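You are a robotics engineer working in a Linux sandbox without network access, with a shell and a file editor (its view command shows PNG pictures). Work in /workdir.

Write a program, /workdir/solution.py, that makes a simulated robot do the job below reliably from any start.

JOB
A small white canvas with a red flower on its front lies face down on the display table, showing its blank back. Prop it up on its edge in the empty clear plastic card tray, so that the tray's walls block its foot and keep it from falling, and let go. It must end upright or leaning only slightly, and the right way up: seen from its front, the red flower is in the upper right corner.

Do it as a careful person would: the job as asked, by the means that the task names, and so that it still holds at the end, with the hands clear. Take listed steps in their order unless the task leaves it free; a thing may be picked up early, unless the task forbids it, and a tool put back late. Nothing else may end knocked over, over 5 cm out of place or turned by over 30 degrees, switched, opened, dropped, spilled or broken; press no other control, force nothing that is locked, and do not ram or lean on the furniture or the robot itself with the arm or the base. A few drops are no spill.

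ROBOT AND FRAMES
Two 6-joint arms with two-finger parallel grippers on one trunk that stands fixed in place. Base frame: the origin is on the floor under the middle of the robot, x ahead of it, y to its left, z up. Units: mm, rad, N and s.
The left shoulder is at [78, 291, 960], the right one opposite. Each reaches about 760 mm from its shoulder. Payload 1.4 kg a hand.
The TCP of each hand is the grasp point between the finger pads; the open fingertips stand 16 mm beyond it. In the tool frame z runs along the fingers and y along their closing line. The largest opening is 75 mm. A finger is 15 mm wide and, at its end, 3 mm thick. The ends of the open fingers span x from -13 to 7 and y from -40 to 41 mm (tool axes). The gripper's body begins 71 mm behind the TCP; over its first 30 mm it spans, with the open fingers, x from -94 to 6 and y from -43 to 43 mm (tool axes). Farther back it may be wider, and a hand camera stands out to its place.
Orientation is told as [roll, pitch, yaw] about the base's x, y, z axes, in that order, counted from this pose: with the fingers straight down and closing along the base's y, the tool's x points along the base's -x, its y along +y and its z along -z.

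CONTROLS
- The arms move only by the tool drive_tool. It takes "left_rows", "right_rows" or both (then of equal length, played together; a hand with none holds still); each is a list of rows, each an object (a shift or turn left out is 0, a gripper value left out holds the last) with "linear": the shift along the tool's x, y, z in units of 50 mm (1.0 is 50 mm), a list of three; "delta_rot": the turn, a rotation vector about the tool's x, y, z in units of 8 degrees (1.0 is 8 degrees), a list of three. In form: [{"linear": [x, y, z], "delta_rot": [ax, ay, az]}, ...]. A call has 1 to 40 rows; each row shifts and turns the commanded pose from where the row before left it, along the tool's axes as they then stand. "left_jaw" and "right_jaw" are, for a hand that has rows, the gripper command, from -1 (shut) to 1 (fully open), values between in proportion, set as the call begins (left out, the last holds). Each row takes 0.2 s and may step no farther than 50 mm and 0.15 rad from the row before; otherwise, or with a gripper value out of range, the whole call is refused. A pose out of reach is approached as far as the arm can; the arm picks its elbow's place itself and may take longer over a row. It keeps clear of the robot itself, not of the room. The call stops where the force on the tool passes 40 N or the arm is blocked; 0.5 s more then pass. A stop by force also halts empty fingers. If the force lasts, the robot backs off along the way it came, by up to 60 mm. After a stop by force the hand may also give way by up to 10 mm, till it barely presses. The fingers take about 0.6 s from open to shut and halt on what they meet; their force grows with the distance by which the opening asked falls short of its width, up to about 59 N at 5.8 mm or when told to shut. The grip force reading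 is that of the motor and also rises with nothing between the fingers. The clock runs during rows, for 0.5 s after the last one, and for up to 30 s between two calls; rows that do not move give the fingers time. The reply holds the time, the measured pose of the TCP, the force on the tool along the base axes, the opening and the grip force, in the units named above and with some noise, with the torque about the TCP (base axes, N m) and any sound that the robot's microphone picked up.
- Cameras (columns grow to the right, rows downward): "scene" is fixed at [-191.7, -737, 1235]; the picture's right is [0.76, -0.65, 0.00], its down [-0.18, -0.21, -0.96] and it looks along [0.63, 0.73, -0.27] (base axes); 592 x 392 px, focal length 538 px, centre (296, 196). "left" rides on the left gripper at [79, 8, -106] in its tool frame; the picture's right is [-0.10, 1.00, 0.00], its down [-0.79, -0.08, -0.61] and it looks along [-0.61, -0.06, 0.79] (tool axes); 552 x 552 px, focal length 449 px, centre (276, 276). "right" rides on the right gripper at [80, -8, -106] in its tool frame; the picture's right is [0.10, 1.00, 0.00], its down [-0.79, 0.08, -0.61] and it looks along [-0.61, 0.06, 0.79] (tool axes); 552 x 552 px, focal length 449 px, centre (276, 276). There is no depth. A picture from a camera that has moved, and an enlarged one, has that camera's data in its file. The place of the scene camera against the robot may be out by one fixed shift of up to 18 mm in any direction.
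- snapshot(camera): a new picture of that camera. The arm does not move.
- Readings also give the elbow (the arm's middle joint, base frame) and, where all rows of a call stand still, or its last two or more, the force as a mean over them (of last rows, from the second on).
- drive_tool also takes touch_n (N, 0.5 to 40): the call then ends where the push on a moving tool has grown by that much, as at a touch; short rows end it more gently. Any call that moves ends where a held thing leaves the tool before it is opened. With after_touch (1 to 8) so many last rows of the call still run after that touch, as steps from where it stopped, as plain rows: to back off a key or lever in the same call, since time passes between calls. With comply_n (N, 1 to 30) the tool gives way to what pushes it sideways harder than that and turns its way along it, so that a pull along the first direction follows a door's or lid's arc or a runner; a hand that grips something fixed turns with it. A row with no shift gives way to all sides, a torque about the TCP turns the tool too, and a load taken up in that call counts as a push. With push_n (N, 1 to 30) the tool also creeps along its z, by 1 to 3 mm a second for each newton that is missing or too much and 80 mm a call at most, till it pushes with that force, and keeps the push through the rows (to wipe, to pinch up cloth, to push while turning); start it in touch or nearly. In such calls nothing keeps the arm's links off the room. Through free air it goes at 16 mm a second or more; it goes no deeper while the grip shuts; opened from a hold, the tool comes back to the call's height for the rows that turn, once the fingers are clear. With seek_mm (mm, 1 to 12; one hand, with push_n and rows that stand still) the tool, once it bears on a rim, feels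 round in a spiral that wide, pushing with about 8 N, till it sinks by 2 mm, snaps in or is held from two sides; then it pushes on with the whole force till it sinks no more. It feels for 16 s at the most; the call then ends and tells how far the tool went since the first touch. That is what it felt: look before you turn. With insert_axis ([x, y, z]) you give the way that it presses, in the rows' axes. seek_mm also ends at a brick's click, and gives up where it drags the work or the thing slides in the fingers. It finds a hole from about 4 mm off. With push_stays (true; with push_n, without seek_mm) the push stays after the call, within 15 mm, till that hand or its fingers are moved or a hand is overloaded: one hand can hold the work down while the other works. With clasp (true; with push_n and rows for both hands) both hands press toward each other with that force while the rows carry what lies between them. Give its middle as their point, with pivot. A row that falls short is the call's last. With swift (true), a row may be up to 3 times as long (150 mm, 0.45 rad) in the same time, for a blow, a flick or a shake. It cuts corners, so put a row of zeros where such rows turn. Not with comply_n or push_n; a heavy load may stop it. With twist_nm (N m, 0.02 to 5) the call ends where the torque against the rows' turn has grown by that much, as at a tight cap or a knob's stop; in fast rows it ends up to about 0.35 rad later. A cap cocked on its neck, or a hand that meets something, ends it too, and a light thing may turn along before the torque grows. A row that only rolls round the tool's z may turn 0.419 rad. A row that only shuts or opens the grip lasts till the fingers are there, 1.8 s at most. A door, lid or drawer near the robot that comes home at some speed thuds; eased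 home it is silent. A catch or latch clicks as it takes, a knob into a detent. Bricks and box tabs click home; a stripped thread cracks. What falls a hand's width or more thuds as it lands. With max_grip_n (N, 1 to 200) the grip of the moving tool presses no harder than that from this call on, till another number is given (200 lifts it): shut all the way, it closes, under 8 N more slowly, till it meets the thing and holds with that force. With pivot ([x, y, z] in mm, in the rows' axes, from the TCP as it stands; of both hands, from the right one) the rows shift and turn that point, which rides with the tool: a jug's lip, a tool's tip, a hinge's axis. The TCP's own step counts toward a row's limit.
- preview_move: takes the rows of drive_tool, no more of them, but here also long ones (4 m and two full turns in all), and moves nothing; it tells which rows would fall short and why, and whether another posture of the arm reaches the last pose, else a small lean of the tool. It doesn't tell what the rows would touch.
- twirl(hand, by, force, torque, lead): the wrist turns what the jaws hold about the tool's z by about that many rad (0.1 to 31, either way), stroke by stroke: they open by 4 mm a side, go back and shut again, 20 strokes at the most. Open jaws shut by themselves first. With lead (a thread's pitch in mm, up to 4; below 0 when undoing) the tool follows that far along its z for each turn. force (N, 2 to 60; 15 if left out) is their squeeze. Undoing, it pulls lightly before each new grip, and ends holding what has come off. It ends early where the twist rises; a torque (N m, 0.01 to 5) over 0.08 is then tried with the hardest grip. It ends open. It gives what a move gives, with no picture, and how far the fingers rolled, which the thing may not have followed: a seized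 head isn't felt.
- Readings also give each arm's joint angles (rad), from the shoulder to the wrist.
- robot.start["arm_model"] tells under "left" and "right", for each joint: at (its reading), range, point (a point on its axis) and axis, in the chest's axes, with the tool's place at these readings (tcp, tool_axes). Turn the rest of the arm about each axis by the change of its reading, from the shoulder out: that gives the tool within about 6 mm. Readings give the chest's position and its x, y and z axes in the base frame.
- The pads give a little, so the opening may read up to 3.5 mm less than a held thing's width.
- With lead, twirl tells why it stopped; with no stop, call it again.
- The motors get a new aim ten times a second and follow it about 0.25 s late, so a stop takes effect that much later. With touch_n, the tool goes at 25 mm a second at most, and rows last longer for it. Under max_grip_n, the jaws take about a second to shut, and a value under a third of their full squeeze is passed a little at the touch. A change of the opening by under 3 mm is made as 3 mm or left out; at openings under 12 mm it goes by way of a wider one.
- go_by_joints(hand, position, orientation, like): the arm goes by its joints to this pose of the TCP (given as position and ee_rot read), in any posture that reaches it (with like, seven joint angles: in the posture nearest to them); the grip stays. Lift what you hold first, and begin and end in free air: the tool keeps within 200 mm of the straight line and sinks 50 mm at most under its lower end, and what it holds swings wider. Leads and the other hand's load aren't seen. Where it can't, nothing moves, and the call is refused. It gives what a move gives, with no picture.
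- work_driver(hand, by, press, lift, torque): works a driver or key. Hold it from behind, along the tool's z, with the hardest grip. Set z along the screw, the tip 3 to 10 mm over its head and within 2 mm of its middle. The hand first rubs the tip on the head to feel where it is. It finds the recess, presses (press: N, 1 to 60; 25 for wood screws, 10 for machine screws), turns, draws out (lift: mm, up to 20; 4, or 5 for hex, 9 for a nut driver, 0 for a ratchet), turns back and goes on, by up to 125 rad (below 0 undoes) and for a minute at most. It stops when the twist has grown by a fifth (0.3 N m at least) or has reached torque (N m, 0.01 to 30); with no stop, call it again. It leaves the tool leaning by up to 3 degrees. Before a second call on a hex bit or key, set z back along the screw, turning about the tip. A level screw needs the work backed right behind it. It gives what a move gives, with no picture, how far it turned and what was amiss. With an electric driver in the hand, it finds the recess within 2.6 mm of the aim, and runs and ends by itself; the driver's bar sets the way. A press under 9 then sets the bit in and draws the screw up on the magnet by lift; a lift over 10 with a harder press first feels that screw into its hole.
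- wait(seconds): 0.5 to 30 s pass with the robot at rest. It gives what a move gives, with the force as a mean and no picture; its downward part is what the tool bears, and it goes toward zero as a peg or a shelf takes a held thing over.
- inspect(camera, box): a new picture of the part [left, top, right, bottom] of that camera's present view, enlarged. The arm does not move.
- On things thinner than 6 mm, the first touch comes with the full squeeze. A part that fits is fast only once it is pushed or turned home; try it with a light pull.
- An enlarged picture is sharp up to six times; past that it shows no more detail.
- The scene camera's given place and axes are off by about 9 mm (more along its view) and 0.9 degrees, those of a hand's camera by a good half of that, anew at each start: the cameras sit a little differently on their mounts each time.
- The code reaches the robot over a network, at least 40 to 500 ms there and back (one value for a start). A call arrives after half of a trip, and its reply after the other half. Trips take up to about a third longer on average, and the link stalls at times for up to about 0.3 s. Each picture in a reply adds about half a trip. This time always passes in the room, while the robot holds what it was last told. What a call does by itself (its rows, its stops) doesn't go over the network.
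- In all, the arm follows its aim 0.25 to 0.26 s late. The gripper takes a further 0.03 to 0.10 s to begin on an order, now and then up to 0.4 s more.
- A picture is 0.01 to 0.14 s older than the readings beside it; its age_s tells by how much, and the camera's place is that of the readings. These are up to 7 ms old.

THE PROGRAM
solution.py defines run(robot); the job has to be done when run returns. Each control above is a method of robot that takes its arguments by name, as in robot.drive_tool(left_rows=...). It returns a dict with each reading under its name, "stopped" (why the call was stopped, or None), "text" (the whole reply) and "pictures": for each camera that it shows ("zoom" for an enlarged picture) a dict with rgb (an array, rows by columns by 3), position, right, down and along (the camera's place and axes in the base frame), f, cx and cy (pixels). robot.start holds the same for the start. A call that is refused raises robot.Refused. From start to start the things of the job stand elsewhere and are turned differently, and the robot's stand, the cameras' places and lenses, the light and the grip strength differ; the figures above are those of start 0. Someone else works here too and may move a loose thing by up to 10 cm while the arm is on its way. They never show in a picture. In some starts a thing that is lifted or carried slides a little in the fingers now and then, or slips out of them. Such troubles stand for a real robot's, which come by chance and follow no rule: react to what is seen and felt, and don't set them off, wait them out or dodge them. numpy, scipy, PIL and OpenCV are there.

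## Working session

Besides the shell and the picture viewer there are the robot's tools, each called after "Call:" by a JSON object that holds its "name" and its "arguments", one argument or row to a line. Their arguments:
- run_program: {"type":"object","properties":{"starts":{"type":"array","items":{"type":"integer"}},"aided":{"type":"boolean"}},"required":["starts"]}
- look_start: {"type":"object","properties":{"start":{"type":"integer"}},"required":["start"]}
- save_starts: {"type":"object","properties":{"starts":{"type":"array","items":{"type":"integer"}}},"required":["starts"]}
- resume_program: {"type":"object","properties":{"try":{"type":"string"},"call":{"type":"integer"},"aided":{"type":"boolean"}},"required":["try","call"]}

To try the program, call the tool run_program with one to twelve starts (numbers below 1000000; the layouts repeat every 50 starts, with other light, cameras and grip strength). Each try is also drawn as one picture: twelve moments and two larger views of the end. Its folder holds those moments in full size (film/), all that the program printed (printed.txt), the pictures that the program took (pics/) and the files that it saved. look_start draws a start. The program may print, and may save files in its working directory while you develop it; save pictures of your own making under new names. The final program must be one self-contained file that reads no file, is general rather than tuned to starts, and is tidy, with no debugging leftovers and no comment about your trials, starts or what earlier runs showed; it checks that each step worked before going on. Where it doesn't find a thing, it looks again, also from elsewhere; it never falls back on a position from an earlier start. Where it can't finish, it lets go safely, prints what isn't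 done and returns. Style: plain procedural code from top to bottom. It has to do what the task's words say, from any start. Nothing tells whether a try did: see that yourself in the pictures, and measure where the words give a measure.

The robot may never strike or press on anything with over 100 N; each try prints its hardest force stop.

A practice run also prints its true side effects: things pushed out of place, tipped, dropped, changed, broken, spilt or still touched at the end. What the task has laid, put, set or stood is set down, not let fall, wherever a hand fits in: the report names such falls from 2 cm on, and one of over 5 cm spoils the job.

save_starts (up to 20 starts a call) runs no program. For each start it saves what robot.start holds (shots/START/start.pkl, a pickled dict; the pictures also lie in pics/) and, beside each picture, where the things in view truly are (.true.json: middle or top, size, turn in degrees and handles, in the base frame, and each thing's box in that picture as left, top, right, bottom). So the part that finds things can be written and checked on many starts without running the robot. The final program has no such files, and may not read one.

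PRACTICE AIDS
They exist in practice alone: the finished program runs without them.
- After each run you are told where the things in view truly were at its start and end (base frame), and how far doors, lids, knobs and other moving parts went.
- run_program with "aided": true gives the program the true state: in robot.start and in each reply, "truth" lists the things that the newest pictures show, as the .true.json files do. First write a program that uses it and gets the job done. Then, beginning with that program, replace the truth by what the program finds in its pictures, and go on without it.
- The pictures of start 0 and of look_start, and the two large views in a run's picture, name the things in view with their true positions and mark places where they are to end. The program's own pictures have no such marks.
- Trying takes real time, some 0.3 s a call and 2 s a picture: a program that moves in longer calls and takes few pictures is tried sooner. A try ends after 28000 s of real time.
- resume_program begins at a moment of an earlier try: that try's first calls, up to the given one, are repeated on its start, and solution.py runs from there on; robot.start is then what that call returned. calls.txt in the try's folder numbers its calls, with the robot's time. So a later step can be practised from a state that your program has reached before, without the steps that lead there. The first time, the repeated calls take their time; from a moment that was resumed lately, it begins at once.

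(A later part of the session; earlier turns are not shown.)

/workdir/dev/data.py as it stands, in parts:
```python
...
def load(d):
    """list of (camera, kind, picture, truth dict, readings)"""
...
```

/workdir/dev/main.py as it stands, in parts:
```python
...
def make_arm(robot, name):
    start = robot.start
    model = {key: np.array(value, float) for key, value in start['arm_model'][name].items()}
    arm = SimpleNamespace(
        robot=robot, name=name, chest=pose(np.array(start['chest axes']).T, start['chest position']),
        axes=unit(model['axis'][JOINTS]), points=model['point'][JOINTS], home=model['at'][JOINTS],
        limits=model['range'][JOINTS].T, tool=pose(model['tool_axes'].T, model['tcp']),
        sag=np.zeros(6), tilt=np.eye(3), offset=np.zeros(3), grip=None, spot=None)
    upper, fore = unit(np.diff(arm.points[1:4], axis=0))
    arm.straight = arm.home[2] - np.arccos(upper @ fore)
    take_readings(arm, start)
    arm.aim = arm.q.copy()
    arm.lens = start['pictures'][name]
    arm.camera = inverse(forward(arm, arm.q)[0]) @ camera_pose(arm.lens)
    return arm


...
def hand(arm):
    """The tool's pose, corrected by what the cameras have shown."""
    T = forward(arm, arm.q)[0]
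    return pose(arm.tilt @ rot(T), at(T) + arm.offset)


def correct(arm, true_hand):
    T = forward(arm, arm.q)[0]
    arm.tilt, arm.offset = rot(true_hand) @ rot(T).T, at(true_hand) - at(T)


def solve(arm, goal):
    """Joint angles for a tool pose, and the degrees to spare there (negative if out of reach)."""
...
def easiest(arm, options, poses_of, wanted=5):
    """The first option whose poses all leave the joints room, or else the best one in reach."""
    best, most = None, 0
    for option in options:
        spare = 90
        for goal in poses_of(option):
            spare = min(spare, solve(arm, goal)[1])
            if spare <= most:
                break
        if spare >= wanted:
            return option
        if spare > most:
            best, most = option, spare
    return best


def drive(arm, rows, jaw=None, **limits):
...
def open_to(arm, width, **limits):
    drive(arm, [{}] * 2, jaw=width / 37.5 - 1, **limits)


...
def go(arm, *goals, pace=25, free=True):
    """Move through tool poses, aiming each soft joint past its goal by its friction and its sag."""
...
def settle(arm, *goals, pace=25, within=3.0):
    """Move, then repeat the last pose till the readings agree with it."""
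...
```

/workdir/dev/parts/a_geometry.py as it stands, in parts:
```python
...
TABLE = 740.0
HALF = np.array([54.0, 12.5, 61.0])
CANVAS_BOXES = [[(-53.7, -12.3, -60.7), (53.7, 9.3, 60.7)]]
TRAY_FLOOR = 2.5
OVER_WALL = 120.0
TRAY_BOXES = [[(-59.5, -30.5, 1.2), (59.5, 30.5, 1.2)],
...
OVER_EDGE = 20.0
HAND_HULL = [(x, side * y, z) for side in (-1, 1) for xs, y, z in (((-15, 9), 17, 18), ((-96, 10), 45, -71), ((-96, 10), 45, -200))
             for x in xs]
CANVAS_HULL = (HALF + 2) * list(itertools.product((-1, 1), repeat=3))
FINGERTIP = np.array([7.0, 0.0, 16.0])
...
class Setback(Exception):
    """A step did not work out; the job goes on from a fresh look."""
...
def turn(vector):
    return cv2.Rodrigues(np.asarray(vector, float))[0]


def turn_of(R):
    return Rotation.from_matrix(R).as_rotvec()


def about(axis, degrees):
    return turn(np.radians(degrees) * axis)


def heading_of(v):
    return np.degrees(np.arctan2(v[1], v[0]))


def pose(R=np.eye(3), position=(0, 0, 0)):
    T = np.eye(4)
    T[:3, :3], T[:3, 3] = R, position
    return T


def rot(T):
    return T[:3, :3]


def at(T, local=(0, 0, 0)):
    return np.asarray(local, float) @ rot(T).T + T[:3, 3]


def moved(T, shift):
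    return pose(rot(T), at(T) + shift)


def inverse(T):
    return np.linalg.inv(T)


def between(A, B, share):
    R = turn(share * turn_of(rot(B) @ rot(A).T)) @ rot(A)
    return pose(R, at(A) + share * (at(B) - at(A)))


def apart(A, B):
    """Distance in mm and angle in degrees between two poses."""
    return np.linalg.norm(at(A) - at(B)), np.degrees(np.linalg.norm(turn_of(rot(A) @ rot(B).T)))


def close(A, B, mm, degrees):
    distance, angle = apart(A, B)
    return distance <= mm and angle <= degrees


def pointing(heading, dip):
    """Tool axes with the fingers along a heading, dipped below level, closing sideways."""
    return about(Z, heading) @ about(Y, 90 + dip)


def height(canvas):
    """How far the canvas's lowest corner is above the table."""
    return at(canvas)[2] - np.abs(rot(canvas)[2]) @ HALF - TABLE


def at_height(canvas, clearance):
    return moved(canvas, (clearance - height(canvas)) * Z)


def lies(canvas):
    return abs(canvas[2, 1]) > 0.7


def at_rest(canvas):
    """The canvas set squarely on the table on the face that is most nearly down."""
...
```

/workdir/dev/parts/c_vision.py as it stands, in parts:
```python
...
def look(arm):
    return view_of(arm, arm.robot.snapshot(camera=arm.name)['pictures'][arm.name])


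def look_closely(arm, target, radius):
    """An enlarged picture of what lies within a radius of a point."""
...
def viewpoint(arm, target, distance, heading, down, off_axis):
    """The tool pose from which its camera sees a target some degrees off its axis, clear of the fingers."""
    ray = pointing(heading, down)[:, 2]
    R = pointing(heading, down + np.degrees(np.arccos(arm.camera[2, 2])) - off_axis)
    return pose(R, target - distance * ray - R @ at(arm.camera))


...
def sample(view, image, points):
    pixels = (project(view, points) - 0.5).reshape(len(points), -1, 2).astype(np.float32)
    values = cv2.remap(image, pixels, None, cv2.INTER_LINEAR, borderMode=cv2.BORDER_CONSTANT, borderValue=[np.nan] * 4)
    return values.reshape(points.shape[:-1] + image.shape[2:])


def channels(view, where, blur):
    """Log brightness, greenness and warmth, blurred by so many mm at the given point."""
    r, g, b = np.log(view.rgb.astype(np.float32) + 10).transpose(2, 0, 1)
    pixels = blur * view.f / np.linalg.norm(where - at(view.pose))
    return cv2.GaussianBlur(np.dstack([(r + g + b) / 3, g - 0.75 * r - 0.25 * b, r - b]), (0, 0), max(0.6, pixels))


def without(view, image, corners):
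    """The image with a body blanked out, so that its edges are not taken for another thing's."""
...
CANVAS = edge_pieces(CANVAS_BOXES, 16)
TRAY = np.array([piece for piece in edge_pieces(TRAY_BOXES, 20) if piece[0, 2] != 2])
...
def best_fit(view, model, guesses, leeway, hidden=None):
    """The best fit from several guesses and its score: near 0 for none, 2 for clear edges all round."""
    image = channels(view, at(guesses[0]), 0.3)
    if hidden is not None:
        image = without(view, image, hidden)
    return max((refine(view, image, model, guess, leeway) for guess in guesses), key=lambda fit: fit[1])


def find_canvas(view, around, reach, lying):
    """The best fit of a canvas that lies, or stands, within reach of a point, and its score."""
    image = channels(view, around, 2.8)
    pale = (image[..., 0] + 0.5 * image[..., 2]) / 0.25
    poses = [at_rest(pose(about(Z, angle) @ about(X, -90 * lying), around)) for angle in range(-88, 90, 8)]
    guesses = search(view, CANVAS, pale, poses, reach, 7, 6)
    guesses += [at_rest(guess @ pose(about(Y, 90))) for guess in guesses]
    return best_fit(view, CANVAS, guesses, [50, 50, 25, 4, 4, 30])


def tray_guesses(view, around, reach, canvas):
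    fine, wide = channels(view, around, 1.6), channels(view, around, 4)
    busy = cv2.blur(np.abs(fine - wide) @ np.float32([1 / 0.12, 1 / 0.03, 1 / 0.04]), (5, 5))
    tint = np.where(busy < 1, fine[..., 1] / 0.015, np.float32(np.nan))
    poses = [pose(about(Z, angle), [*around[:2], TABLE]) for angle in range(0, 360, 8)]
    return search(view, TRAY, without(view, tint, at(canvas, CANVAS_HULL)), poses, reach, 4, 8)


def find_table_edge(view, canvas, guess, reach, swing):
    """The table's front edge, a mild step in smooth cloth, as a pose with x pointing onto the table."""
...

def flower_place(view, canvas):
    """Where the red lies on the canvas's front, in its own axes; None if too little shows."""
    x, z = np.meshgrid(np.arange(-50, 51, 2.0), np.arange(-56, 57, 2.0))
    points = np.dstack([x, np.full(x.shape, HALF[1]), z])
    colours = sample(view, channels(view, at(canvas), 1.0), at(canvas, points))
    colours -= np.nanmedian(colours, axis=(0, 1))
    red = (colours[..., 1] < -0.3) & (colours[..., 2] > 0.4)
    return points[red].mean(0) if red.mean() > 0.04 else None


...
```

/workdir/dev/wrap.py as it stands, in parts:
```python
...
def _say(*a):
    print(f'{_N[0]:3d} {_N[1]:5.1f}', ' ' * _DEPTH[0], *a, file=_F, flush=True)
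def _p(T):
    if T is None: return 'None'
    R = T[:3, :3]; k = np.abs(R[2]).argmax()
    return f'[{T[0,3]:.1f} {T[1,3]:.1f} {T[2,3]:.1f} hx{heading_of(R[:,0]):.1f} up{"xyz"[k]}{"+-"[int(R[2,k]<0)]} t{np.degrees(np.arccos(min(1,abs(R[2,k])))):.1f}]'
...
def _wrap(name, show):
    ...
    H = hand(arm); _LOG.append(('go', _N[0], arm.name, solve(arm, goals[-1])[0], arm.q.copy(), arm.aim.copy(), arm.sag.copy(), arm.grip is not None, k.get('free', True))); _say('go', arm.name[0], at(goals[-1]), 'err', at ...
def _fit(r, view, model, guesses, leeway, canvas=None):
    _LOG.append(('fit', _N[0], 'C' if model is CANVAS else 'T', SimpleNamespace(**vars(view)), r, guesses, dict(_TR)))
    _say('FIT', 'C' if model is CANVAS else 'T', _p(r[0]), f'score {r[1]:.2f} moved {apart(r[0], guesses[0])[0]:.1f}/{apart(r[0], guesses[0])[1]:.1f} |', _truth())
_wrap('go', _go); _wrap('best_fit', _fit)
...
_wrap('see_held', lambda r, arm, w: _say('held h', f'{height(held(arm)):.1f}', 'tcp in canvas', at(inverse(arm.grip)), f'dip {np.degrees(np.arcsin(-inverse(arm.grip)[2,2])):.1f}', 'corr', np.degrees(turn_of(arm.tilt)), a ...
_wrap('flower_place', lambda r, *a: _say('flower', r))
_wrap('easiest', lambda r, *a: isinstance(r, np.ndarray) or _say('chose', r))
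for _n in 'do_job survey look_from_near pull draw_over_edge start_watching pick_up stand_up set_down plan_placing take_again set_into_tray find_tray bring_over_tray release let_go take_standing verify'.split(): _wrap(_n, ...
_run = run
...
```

```bash
cd /workdir/dev; python - <<'E'
p='parts/c_vision.py'; s=open(p).read()
s=s.replace("    guesses += [at_rest(guess @ pose(about(Y, 90))) for guess in guesses]\n","    if lying:\n        guesses += [guess @ pose(about(Y, 90)) for guess in guesses]\n")
a=s.index('def flower_place'); 
s=s[:a]+'''def by_flower(view, canvas):
    """The canvas's pose as the red flower shows it; None if the face toward the camera has no flower."""
    if rot(canvas)[:, 1] @ (at(view.pose) - at(canvas)) < 0:
        canvas = canvas @ pose(about(Z, 180))
    x, z = np.meshgrid(np.arange(-50, 51, 2.0), np.arange(-56, 57, 2.0))
    points = np.dstack([x, np.full(x.shape, HALF[1]), z])
    colours = sample(view, channels(view, at(canvas), 1.0), at(canvas, points))
    colours -= np.nanmedian(colours, axis=(0, 1))
    red = (colours[..., 1] < -0.3) & (colours[..., 2] > 0.4)
    if red.mean() < 0.04:
        return None
    angle = np.degrees(np.arctan2(x[red].mean(), z[red].mean())) - FLOWER_ANGLE
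    return canvas @ pose(about(Y, 90 * round(angle / 90)))


def alike(canvas, model):
    """Of the four poses in which the canvas has the same outline, the one nearest to a given one."""
    poses = [canvas] + [canvas @ pose(about(axis, 180)) for axis in (X, Y, Z)]
    return min(poses, key=lambda T: apart(T, model)[1])
'''
open(p,'w').write(s)
p='parts/a_geometry.py'; s=open(p).read()
s=s.replace("TRAY_FLOOR = 2.5\n","FLOWER_ANGLE = -15.0\nTRAY_FLOOR = 2.5\n")
open(p,'w').write(s)
E
cat > parts/d_job.py <<'E'


# Finding things

def match(arm, view, seen, known):
    """Correct the arm's pose, and its view's, so that a thing seen comes to lie where it is known to be."""
    correct(arm, known @ inverse(seen) @ hand(arm))
    view.pose = hand(arm) @ arm.camera


def level(arm, view, canvas):
    """Take a resting canvas as the measure of what is level and where the table is."""
    rest = at_rest(canvas)
    drift = at(rest @ inverse(canvas) @ hand(arm)) - at(hand(arm))
    rest = moved(rest, -drift * [1, 1, 0])
    match(arm, view, canvas, rest)
    return rest


def find_again(view, canvas, reach):
    """A resting canvas, looked for around where it was."""
    seen, score = find_canvas(view, at(canvas), reach, lies(canvas))
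    if score < 1.2:
        raise Setback('the canvas was not where it had been seen')
    return alike(seen, canvas)


def find_tray(arm, view, around, reach, canvas, known=None, within=20):
    """The tray's pose, if it shows clearly or shows where it is known to be."""
    leeway, hidden = [30, 30, 3, 1, 1, 30], at(canvas, CANVAS_HULL)
    guesses = tray_guesses(view, around, reach, hidden) + ([] if known is None else [known])
    rough, _ = best_fit(view, TRAY, guesses, leeway, hidden)
    zoom = look_closely(arm, at(rough) + 35 * Z, 125)
    tray, score = best_fit(zoom, TRAY, [rough] + guesses, leeway, hidden)
    confirmed = known is not None and close(tray, known, within, 8)
    return pose(about(Z, heading_of(rot(tray)[:, 0])), at(tray)) if score > (0.5 if confirmed else 0.9) else None


def park(arm):
    go(arm, pose(pointing(0, 70), [380, 350 if arm.name == 'left' else -350, 1000]), pace=40)


def look_over(arm, scene, target):
    """Whether the arm's camera shows the canvas, the table's edge and the tray; if so, they go into the scene."""
    view = look(arm)
    canvas, score = find_canvas(view, target, 220, True)
    if score < 1.6:
        canvas, score = find_canvas(view, target, 220, False)
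        if score < 1.4:
            return False
    canvas = level(arm, view, canvas)
    edge = find_table_edge(view, canvas, pose(position=[at(canvas)[0] - 90, 0, TABLE]), 110, 15)
    tray = find_tray(arm, view, target - 30 * Y, 190, canvas)
    if edge is None or tray is None:
        return False
    shown = by_flower(view, canvas)
    away = -Z if lies(canvas) else at(canvas) - at(view.pose)
    front = rot(canvas)[:, 1] * np.sign(rot(canvas)[:, 1] @ away)
    top = rot(canvas)[:, 2] * np.sign(rot(canvas)[:, 2] @ (scene.top if lies(canvas) else Z))
    scene.canvas = pose(np.array([np.cross(front, top), front, top]).T, at(canvas)) if shown is None else at_rest(shown)
    scene.edge, scene.tray = edge, tray
    return True


def survey(left, right, scene):
    """Look over the table from one place after another."""
    park(left)
    for arm, heading, x, y in ((right, 30, 630, -35), (right, 20, 700, -70), (left, -30, 680, -30),
                               (right, 5, 640, -180), (left, -10, 640, 100)):
        target = np.array([x, y, TABLE])
        options = [viewpoint(arm, target, distance, heading, down, 15) for distance in (450, 490) for down in (50, 45, 40)]
        go(arm, easiest(arm, options, lambda goal: [goal], 3), pace=40)
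        found = look_over(arm, scene, target)
        park(arm)
        if found:
            return
    raise Setback('the canvas and the tray were not found')


def inset(thing, edge):
    """How far a pose lies in from the table's edge."""
    return at(inverse(edge) @ thing)[0]


def near_side(scene):
    """The sign of the canvas's own x on the side that is toward the robot."""
    along = rot(scene.canvas)[:, 0] @ rot(scene.edge)[:, 0]
    if abs(along) < (0.7 if lies(scene.canvas) else 0) or (not lies(scene.canvas) and scene.canvas[2, 2] < 0.7):
        raise Setback('the canvas is turned so that it cannot be set upright')
    return -np.sign(along)


# Drawing the canvas over the table's edge

def look_from_near(arm, scene):
    for _ in range(3):
        target = at(scene.canvas)
        options = [viewpoint(arm, target, distance, heading, down, 12)
                   for heading in (-10, -20, -30) for down in (30, 22) for distance in (270, 320)]
        go(arm, easiest(arm, options, lambda goal: [goal]))
        view = look(arm)
        scene.canvas = level(arm, view, find_again(view, scene.canvas, 120))
        if np.linalg.norm(at(scene.canvas) - target) < 35:
            break
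    scene.edge = find_table_edge(view, scene.canvas, scene.edge, 35, 7)
    if scene.edge is None:
        raise Setback("the table's edge was not seen")


def pull(arm, scene, distance):
    """Hook the shut fingers over the canvas's far edge and draw it toward the robot."""
    canvas, inward, leftward = scene.canvas, rot(scene.edge)[:, 0], rot(scene.edge)[:, 1]
    start = at(canvas) + 12 * leftward
    local, way = (start - at(canvas)) @ rot(canvas), inward @ rot(canvas)
    far = start + inward * np.min((HALF - local * np.sign(way)) / (np.abs(way) + 1e-9)) + HALF[1] * Z

    def strokes(option):
        dip, swing = option
        R = pointing(heading_of(inward) + swing, dip)
        depth = min(13, 20 * np.tan(np.radians(dip)))
        hooked = pose(R, far + depth / np.sin(np.radians(dip)) * R[:, 2] - R @ FINGERTIP)
        return [moved(hooked, 5 * inward), moved(hooked, 5 * inward + 35 * Z), moved(hooked, -distance * inward)]

    option = easiest(arm, itertools.product((35, 30, 25, 20), (0, -10, -20)), strokes, 3)
    behind, above, drawn = strokes(option)
    open_to(arm, 0, max_grip_n=10)
    go(arm, moved(above, 25 * Z - 50 * inward))
    settle(arm, above)
    go(arm, behind, pace=10, free=False)
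    go(arm, drawn, pace=6, free=False)
    go(arm, moved(drawn, 6 * inward + 12 * Z), moved(drawn, 60 * Z), pace=12)
    open_to(arm, 75)


def draw_over_edge(arm, scene):
    look_from_near(arm, scene)
    extra = 5.0
    for _ in range(7):
        missing = inset(scene.canvas, scene.edge) - OVER_EDGE
        if missing < 5:
            return
        pull(arm, scene, missing + extra)
        scene.canvas = moved(scene.canvas, -missing * rot(scene.edge)[:, 0])
        look_from_near(arm, scene)
        left_over = inset(scene.canvas, scene.edge) - OVER_EDGE
        if left_over < missing + 3:
            extra = min(extra + 0.7 * left_over, 10)
    raise Setback("the canvas did not come over the table's edge")


# Watching from the side

def start_watching(arm, scene):
    """Post the camera to the left, where it sees the work between the open fingers, and take the scene as it shows it."""
    target = (at(standing_spot(scene)) + at(scene.tray)) / 2 + 50 * Z
    options = [viewpoint(arm, target, distance, heading, down, 9)
               for heading in (-62, -57, -52, -47) for down in (24, 20) for distance in (540, 500)]
    go(arm, moved(hand(arm), max(0, 930 - at(hand(arm))[2]) * Z), easiest(arm, options, lambda goal: [goal]))
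    view = look(arm)
    canvas = find_again(view, scene.canvas, 120)
    zoom = look_closely(arm, at(canvas), 110)
    canvas = level(arm, zoom, best_fit(zoom, CANVAS, [canvas], [20, 20, 20, 4, 4, 4])[0])
    if not close(canvas, scene.canvas, 45, 10):
        raise Setback('the canvas was not where it had been seen')
    view.pose = zoom.pose
    scene.canvas, scene.edge = canvas, canvas @ inverse(scene.canvas) @ scene.edge
    tray = find_tray(arm, view, at(scene.tray), 130, canvas, scene.tray, 45)
    if tray is not None:
        scene.tray = tray


def see_resting(watcher, canvas):
    """The canvas where it is believed to rest, and the picture of it."""
    view = look_closely(watcher, at(canvas), 120)
    guesses = [canvas @ pose(about(Z, yaw), [x, y, 0]) for x in (0, -10, 10) for y in (0, -10, 10) for yaw in (0, -8, 8)]
    seen, score = best_fit(view, CANVAS, guesses, [15, 15, 6, 4, 4, 8])
    if score < 1.1:
        raise Setback('the canvas was not where it had been seen')
    return seen, view


def held(arm):
    return hand(arm) @ arm.grip


def carry(arm, *goals, **manner):
    go(arm, *[goal @ inverse(arm.grip) for goal in goals], **manner)
    if arm.width < 15:
        raise Setback('the canvas slipped out of the fingers')


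def see_held(arm, watcher):
    """See the held canvas. It can slide only along the pads; the rest of the difference corrects the arm's pose."""
    expected = held(arm)
    view = look_closely(watcher, at(expected), 130)
    guesses = [expected @ pose(about(Y, angle), [x, 0, z])
               for x in (0, -12, 12) for z in (0, -10, -20, 10) for angle in (0, -9, 9)]
    canvas, score = best_fit(view, CANVAS, guesses, [15, 8, 15, 2.5, 8, 2.5], at(hand(arm), HAND_HULL))
    if score < 0.9:
        raise Setback('the canvas was not seen in the hand')
    seen = inverse(hand(arm)) @ canvas
    arm.grip = pose(turn(Y * turn_of(rot(seen) @ rot(arm.grip).T)) @ rot(arm.grip), at(seen) * [1, 0, 1])
    correct(arm, canvas @ inverse(arm.grip))
    return view


def hold_at(arm, watcher, goal, within):
    for _ in range(4):
        settle(arm, goal @ inverse(arm.grip), pace=15, within=max(2.5, within / 2))
        see_held(arm, watcher)
        if close(held(arm), goal, within, 2.5):
            break


# Standing the canvas up

def corner_grip(side, dip, depth, drop):
    """The canvas's pose in a hand that holds it by its faces, near an upper corner."""
    return inverse(pose(pointing(90 + 90 * side, dip), [side * (HALF[0] - depth), 0, HALF[2] - drop]))


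def backed(tool, distance):
    return tool @ pose(position=-distance * Z)


def shut_on_canvas(arm, grip):
    open_to(arm, 0, max_grip_n=35)
    drive(arm, [{}] * 2)
    if not 18 < arm.width < 29:
        raise Setback('the fingers did not get the canvas')
    arm.grip = grip


def standing_spot(scene):
    """Where the canvas is to stand on the table: where it is, but well in from the edge."""
    if not lies(scene.canvas):
        return scene.canvas
    heading = heading_of(rot(scene.canvas)[:, 0])
    shift = (50 - inset(scene.canvas, scene.edge)) * rot(scene.edge)[:, 0] + 12 * rot(scene.canvas)[:, 2]
    return at_rest(pose(about(Z, heading), at(scene.canvas) + shift))


def take_bearings(arm, watcher, scene, outlook):
    """Look at the canvas with both cameras, so that the arm's pose comes to agree with the watcher's."""
    go(arm, moved(outlook, 70 * Z), outlook, pace=30)
    view = look(arm)
    seen = find_again(view, scene.canvas, 60)
    if not close(seen, scene.canvas, 50, 12) or not close(see_resting(watcher, scene.canvas)[0], scene.canvas, 8, 4):
        raise Setback('the canvas was not where it had been seen')
    match(arm, view, seen, scene.canvas)


def pick_up(arm, watcher, scene):
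    """Take the lying canvas by its faces where it juts out."""
    canvas, edge, inward = scene.canvas, scene.edge, rot(scene.edge)[:, 0]

    def grasp(dip):
        tool = canvas @ inverse(corner_grip(scene.side, dip, 15, 35))
        return moved(tool, (-4 - inset(tool @ pose(position=16 * Z), edge)) * inward)

    def poses(dip):
        standing = scene.spot @ inverse(canvas) @ grasp(dip)
        return [grasp(dip), backed(grasp(dip), 50), standing, moved(standing, 30 * Z)]

    tool = grasp(easiest(arm, sorted(range(-30, 36, 5), key=lambda dip: abs(dip - 12)), poses))
    take_bearings(arm, watcher, scene, moved(tool @ pose(position=[50, 0, -80]), 75 * Z))
    go(arm, moved(backed(tool, 60), 30 * Z), backed(tool, 55), pace=20)
    open_to(arm, 60)
    settle(arm, backed(tool, 20), pace=12, within=3.5)
    open_to(arm, 37)
    go(arm, tool, pace=8, free=False)
    shut_on_canvas(arm, inverse(tool) @ canvas)


def set_down(arm, watcher, goal):
    """Lower the held canvas till it rests at a pose."""
    for press in (4, 9):
        carry(arm, moved(goal, -press * Z), pace=8, free=False)
        see_held(arm, watcher)
        gap = height(held(arm)) - height(goal)
        if gap < 2.5:
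            return
    if gap > 8:
        raise Setback('the canvas did not come down')


def stand_up(arm, watcher, scene):
    """Roll the lying canvas onto its lower edge. If the flower then shows it upside down, lay it back."""
    lying, spot = held(arm), scene.spot
    path = [at_height(pose(rot(between(lying, spot, share)), at(between(lying, spot, share ** 0.5))), clearance)
            for share, clearance in ((0.01, 14), (0.12, 24), (0.3, 32), (0.5, 32), (0.75, 32), (1, 32))]
    carry(arm, *path, pace=15)
    arm.tilt = np.eye(3)
    shown = by_flower(see_held(arm, watcher), held(arm))
    if shown is not None and shown[2, 2] < 0.7:
        scene.top = -rot(lying)[:, 2]
        carry(arm, *path[::-1], pace=15)
        carry(arm, lying, pace=8, free=False)
        release(arm, 0)
        raise Setback('the canvas came up the wrong way round')
    hold_at(arm, watcher, at_height(spot, 12), 6)
    set_down(arm, watcher, spot)
    scene.canvas = at_rest(held(arm))


def reach_round(arm, watcher, scene, grip):
    """Bring the open fingers round a canvas that stands free."""
    tool = scene.canvas @ inverse(grip)
    outlooks = [viewpoint(arm, at(scene.canvas), distance, heading, down, 12)
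                for heading in (30, 20) for down in (20, 12) for distance in (280, 320)]
    take_bearings(arm, watcher, scene, easiest(arm, outlooks, lambda goal: [goal]))
    go(arm, moved(backed(tool, 110), 30 * Z))
    settle(arm, backed(tool, 70), pace=15)
    go(arm, tool, pace=10, free=False)


def shift_grip(arm, scene, grip):
    """With the fingers loosely round the standing canvas, slide the hand to another grip."""
    holding, tool = hand(arm), scene.canvas @ inverse(grip)
    arm.grip = None
    open_to(arm, 52)
    settle(arm, *[between(holding, tool, share) for share in (0.25, 0.5, 0.75, 1)], pace=12, within=4)


# Setting the canvas into the tray

def seat(tray, end, lean, yaw):
    R = rot(tray) @ about(Z, 180 * end + yaw) @ about(X, lean)
    return at_height(pose(R, at(tray) + 18 * R[:, 2] + (abs(lean) / 3 - 5) * rot(tray)[:, 1]), TRAY_FLOOR)


def tipped(goal, side, angle, shift, clearance):
    """A seated pose raised, tipped about its near lower corner and shifted away from the near wall."""
    corner = pose(position=HALF * [side, 0, -1])
    return at_height(goal @ corner @ pose(about(Y, side * angle), -side * shift * X) @ inverse(corner), clearance)


def crossing(scene, goal):
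    """Where the canvas comes over the tray's tall wall: near the table's edge, away from what stands behind."""
    back = scene.side * rot(goal)[:, 0]
    shift = np.clip(inset(goal, scene.edge) - 55, 0, 100) * max(0, -back @ rot(scene.edge)[:, 0])
    return at_height(moved(goal, shift * back), OVER_WALL)


def placing_grips(scene):
    """Grips for the way into the tray: higher and steeper where the hand has to pass over the tray's neighbours."""
    if abs(rot(scene.tray)[:, 0] @ rot(scene.edge)[:, 0]) < 0.65:
        return [corner_grip(scene.side, dip, 35, 18) for dip in (35, 30)]
    return [corner_grip(scene.side, dip, 35, 32) for dip in (25, 20, 30, 15, 35, 10, 40)]


def plan_placing(arm, scene, canvas, grips):
    """Choose a seat in the tray, and one of the grips, with which the arm gets the canvas there."""
    options = [option for option in itertools.product((0, 1), range(-12, 13, 4), range(-12, 13, 4), range(len(grips)))
               if 1.55 * abs(option[1]) + 1.9 * abs(option[2]) < 28]
    options.sort(key=lambda option: abs(option[1]) + abs(option[2]) + 0.5 * option[3])

    def poses(option):
        goal = seat(scene.tray, *option[:3])
        stages = [goal, tipped(goal, scene.side, 12, 9, 72), crossing(scene, goal), canvas, at_height(canvas, OVER_WALL)]
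        return [stage @ inverse(grips[option[3]]) for stage in stages]

    option = easiest(arm, options, poses, 4)
    return seat(scene.tray, *option[:3]), grips[option[3]]


def in_tray(canvas, tray):
    """Whether both lower corners of the canvas are down between the tray's walls."""
    corners = at(inverse(tray) @ canvas, HALF * [[-1, 0, -1], [1, 0, -1]])
    return bool((np.abs(corners) < [75, 27, 52]).all())


def bring_over_tray(arm, watcher, scene):
    """Carry the canvas over the tray's tall wall, look at the tray once more, and give the seat in it."""
    for _ in range(3):
        lifted = at_height(held(arm), OVER_WALL)
        goal, _ = plan_placing(arm, scene, lifted, [arm.grip])
        carry(arm, *[between(lifted, crossing(scene, goal), share) for share in np.linspace(0, 1, 5)], pace=20)
        see_held(arm, watcher)
        tray = find_tray(watcher, look(watcher), at(scene.tray), 130, held(arm), scene.tray)
        if tray is None:
            break
        before, scene.tray = scene.tray, tray
        if close(tray, before, 20, 6):
            return tray @ inverse(before) @ goal
    raise Setback('the tray was not where it had been seen')


def set_into_tray(arm, watcher, scene):
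    """Dip the near corner in, draw it against the near wall so that the far corner clears, and lower the canvas."""
    carry(arm, at_height(held(arm), OVER_WALL), pace=15)
    see_held(arm, watcher)
    for _ in range(4):
        goal = bring_over_tray(arm, watcher, scene)
        hold_at(arm, watcher, crossing(scene, goal), 8)
        carry(arm, at_height(crossing(scene, goal), 76), pace=12)
        hold_at(arm, watcher, tipped(goal, scene.side, 12, 9, 72), 4)
        carry(arm, *[tipped(goal, scene.side, *stage) for stage in ((12, 9, 47), (12, -8, 47), (0, -10, 40))],
              pace=6, free=False)
        see_held(arm, watcher)
        if in_tray(held(arm), scene.tray):
            carry(arm, at_height(goal, 14), pace=8, free=False)
            see_held(arm, watcher)
            set_down(arm, watcher, goal)
            scene.canvas = at_height(at_rest(held(arm)), TRAY_FLOOR)
            release(arm, 1)
            return
    raise Setback('the canvas did not go into the tray')


def release(arm, rise):
    """Open the fingers a little and draw the hand back, rising as it goes or not."""
    holding = hand(arm)
    arm.grip = None
    open_to(arm, 42)
    go(arm, moved(backed(holding, 12), 12 * rise * Z), moved(backed(holding, 55), 35 * rise * Z), pace=10, free=False)
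    go(arm, moved(backed(holding, 100), 50 * Z))


def is_done(scene):
    return scene.canvas[2, 2] > 0.94 and in_tray(scene.canvas, scene.tray) and height(scene.canvas) < 12


def check_result(watcher, scene):
    scene.canvas, view = see_resting(watcher, scene.canvas)
    shown = by_flower(view, scene.canvas)
    scene.canvas = scene.canvas if shown is None else shown
    scene.tray = find_tray(watcher, look(watcher), at(scene.tray), 40, scene.canvas, scene.tray, 30)
    if scene.tray is None or not is_done(scene):
        raise Setback('the canvas was not seen upright in the tray')


# The job

def do_job(left, right, scene):
    survey(left, right, scene)
    if is_done(scene):
        return
    scene.side = near_side(scene)
    if lies(scene.canvas):
        draw_over_edge(left, scene)
    start_watching(left, scene)
    scene.spot = standing_spot(scene)
    _, grip = plan_placing(right, scene, scene.spot, placing_grips(scene))
    if lies(scene.canvas):
        pick_up(right, left, scene)
        stand_up(right, left, scene)
        shift_grip(right, scene, grip)
    else:
        reach_round(right, left, scene, grip)
    shut_on_canvas(right, inverse(hand(right)) @ scene.canvas)
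    set_into_tray(right, left, scene)
    check_result(left, scene)


def put_back(arm, scene):
    """Stand a held canvas back on the table."""
    if arm.grip is not None and arm.width > 18:
        canvas = held(arm)
        clearance = 30 if close(canvas, scene.spot, 45, 180) else OVER_WALL
        carry(arm, *[at_height(between(canvas, scene.spot, share), clearance) for share in np.linspace(0, 1, 5)], pace=15)
        carry(arm, moved(scene.spot, -5 * Z), pace=8, free=False)


def let_go(arm, scene):
    """Free the hand and take it away from the table."""
    try:
        put_back(arm, scene)
        if arm.grip is not None or at(hand(arm))[2] < 930:
            release(arm, not lies(scene.canvas) or abs(hand(arm)[2, 1]) < 0.7)
    except Setback as setback:
        print(f'Setback while letting go: {setback}.')
    arm.grip = None
    open_to(arm, 75)
    park(arm)


def run(robot):
    left, right = make_arm(robot, 'left'), make_arm(robot, 'right')
    scene = SimpleNamespace(top=Y)
    for _ in range(5):
        try:
            do_job(left, right, scene)
            print('Done: the canvas stands upright in the tray.')
            return
        except Setback as setback:
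            print(f'Setback: {setback}.')
        let_go(right, scene)
        let_go(left, scene)
    print('Not done: the canvas does not stand upright in the tray.')
E
python - <<'E'
p='/workdir/dev/parts/c_vision.py'; s=open(p).read()
s=s.replace("def tray_guesses(view, around, reach, canvas):","def tray_guesses(view, around, reach, hidden):").replace("without(view, tint, at(canvas, CANVAS_HULL))","without(view, tint, hidden)")
open(p,'w').write(s)
p='/workdir/dev/parts/b_arms.py'; s=open(p).read()
s=s.replace('''            best, most = option, spare
    return best''','''            best, most = option, spare
    if best is None:
        raise Setback(f'the work is out of reach of the {arm.name} arm')
    return best''').replace(", grip=None, spot=None)",", grip=None)")
open(p,'w').write(s)
p='/workdir/dev/wrap.py'; s=open(p).read()
s=s.replace("def _fit(r, view, model, guesses, leeway, canvas=None):","def _fit(r, view, model, guesses, leeway, hidden=None):").replace("r, guesses, dict(_TR)))\n    _say('FIT'","r, guesses, dict(_TR), [], hidden, leeway))\n    _say('FIT'")
s=s.replace("_wrap('flower_place', lambda r, *a: _say('flower', r))","_wrap('by_flower', lambda r, *a: _say('flower', _p(r)))")
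s=s.replace("take_again set_into_tray","shift_grip reach_round take_bearings check_result set_into_tray")
open(p,'w').write(s)
E
./build.sh; cat > plan.py <<'E'
from main import *; import pickle,time; from lays import LAY
import main
np.set_printoptions(precision=0,suppress=True,linewidth=200)
st=pickle.load(open('/workdir/shots/1/start.pkl','rb'))
arm=make_arm(SimpleNamespace(start=st),'right'); left=make_arm(SimpleNamespace(start=st),'left')
seen=set(); E=main.easiest; last=[None]
def e2(a,o,p,w=5):
    r=E(a,o,p,w); last[0]=(r,min(solve(a,g)[1] for g in p(r))); return r
main.easiest=e2
for s,(c,t,yaw) in LAY.items():
    k=(tuple(t),yaw)
    if k in seen: continue
    seen.add(k)
    sc=SimpleNamespace(side=1,tray=pose(about(Z,yaw),t),edge=pose(position=[c[0]-42.5,0,TABLE]),canvas=at_rest(pose(about(Z,180),[c[0]+7,c[1]+12,800])))
    t0=time.time()
    try: w,g=plan_placing(arm,sc,sc.canvas,placing_grips(sc)); o=f'{last[0][0]} sp{last[0][1]:.0f}'
    except Setback: o=None
    target=(at(sc.canvas)+t)/2+50*Z
    opts=list(itertools.product((-62,-57,-52,-47),(24,20),(540,500)))
    v=E(left,opts,lambda q:[viewpoint(left,target,q[2],q[0],q[1],9)])
    print(s,t[:2],yaw,o,f'{time.time()-t0:.1f}s',v,at(viewpoint(left,target,v[2],v[0],v[1],9)))
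for arm,heading,x,y in ((arm, 30, 630, -35), (arm, 20, 700, -70), (left, -30, 680, -30),(arm, 5, 640, -180), (left, -10, 640, 100)):
    print(e2(arm,list(itertools.product((450,490),(50,45,40))),lambda q:[viewpoint(arm,np.array([x,y,TABLE]),q[0],heading,q[1],15)],3),last[0][1])
E
python plan.py
```

```text
0 [629. -49.] 13.0 (1, 0, 0, 0) sp10 0.0s (-62, 24, 540) [ 436.  342. 1004.]
1 [608. -35.] 9.0 (1, 0, 0, 0) sp10 0.0s (-62, 24, 540) [ 426.  349. 1004.]
2 [656. -46.] 158.0 (0, 0, 0, 3) sp8 0.1s (-62, 24, 540) [ 475.  343. 1004.]
3 [ 611. -166.] -167.0 (0, 0, 0, 0) sp21 0.0s (-62, 24, 540) [ 427.  233. 1004.]
4 [ 666. -102.] 145.0 (0, 0, 0, 1) sp6 0.0s (-62, 24, 540) [ 480.  290. 1004.]
5 [ 640. -105.] 88.0 (1, 8, -8, 1) sp0 1.7s (-62, 24, 540) [ 467.  289. 1004.]
6 [686. -64.] -160.0 (0, 0, 0, 3) sp8 0.1s (-62, 24, 540) [ 490.  334. 1004.]
7 [ 600. -105.] 144.0 (0, 0, 0, 0) sp14 0.0s (-62, 24, 540) [ 422.  289. 1004.]
8 [ 641. -109.] 177.0 (0, 0, 0, 0) sp18 0.0s (-62, 24, 540) [ 442.  287. 1004.]
9 [ 674. -111.] 7.0 (1, 0, 0, 0) sp9 0.0s (-62, 24, 540) [ 484.  286. 1004.]
10 [ 602. -156.] 162.0 (0, 0, 0, 0) sp23 0.0s (-62, 24, 540) [ 422.  238. 1004.]
11 [ 661. -154.] 90.0 None 1.6s (-62, 24, 540) [ 452.  239. 1004.]
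12 [663. -94.] 2.0 (1, 0, 0, 0) sp9 0.0s (-62, 24, 540) [ 478.  294. 1004.]
13 [ 615. -111.] 170.0 (0, 0, 0, 0) sp18 0.0s (-62, 24, 540) [ 429.  286. 1004.]
14 [ 661. -133.] 1.0 (1, 0, 0, 0) sp9 0.0s (-62, 24, 540) [ 477.  275. 1004.]
15 [612. -94.] 166.0 (0, 0, 0, 0) sp18 0.0s (-62, 24, 540) [ 428.  294. 1004.]
16 [679. -60.] -149.0 (0, 0, 0, 3) sp8 0.1s (-62, 24, 540) [ 486.  336. 1004.]
17 [ 622. -149.] -19.0 (1, 0, 0, 0) sp23 0.0s (-62, 24, 540) [ 432.  242. 1004.]
18 [638. -52.] -4.0 (1, 0, 0, 0) sp10 0.0s (-62, 24, 540) [ 441.  340. 1004.]
19 [ 634. -125.] -174.0 (0, 0, 0, 0) sp18 0.0s (-62, 24, 540) [ 439.  279. 1004.]
20 [633. -89.] -3.0 (1, 0, 0, 0) sp18 0.0s (-62, 24, 540) [ 438.  297. 1004.]
21 [ 634. -110.] 151.0 (0, 0, 0, 0) sp17 0.0s (-62, 24, 540) [ 439.  286. 1004.]
22 [ 602. -112.] 8.0 (1, 0, 0, 0) sp18 0.0s (-62, 24, 540) [ 423.  285. 1004.]
23 [607. -97.] 178.0 (0, 0, 0, 0) sp18 0.0s (-62, 24, 540) [ 425.  293. 1004.]
24 [619. -92.] -10.0 (1, 0, 0, 0) sp18 0.0s (-62, 24, 540) [ 431.  295. 1004.]
25 [751. -10.] 1.0 (1, 0, 0, 3) sp6 0.1s (-62, 24, 500) [539. 329. 988.]
26 [ 606. -112.] 157.0 (0, 0, 0, 0) sp18 0.0s (-62, 24, 540) [ 425.  285. 1004.]
27 [622. -98.] 8.0 (1, 0, 0, 0) sp18 0.0s (-62, 24, 540) [ 433.  292. 1004.]
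28 [ 629. -104.] 92.0 None 1.6s (-62, 24, 540) [ 436.  289. 1004.]
29 [ 654. -106.] 170.0 (0, 0, 0, 0) sp9 0.0s (-62, 24, 540) [ 474.  288. 1004.]
30 [630. -64.] 4.0 (1, 0, 0, 0) sp10 0.0s (-62, 24, 540) [ 437.  334. 1004.]
31 [ 668. -119.] -14.0 (1, 0, 0, 0) sp9 0.0s (-62, 24, 540) [ 481.  282. 1004.]
32 [ 629. -162.] 160.0 (0, 0, 0, 0) sp23 0.0s (-62, 24, 540) [ 436.  235. 1004.]
33 [ 751. -110.] 1.0 (1, 0, 0, 0) sp12 0.0s (-62, 24, 540) [ 522.  261. 1004.]
34 [751. -60.] 1.0 (1, 0, 0, 0) sp6 0.0s (-62, 24, 540) [ 522.  311. 1004.]
35 [701. -10.] 1.0 (1, 0, 0, 0) sp10 0.0s (-62, 24, 540) [ 472.  361. 1004.]
36 [ 701. -110.] 1.0 (1, 0, 0, 0) sp21 0.0s (-62, 24, 540) [ 472.  261. 1004.]
37 [701. -60.] 1.0 (1, 0, 0, 0) sp18 0.0s (-62, 24, 540) [ 472.  311. 1004.]
(450, 50) 9.736134806500313
(450, 45) 11.209775907539036
(450, 45) 4.960991388290265
(450, 50) 16.0179048978942
(450, 50) 11.635658971874156
```

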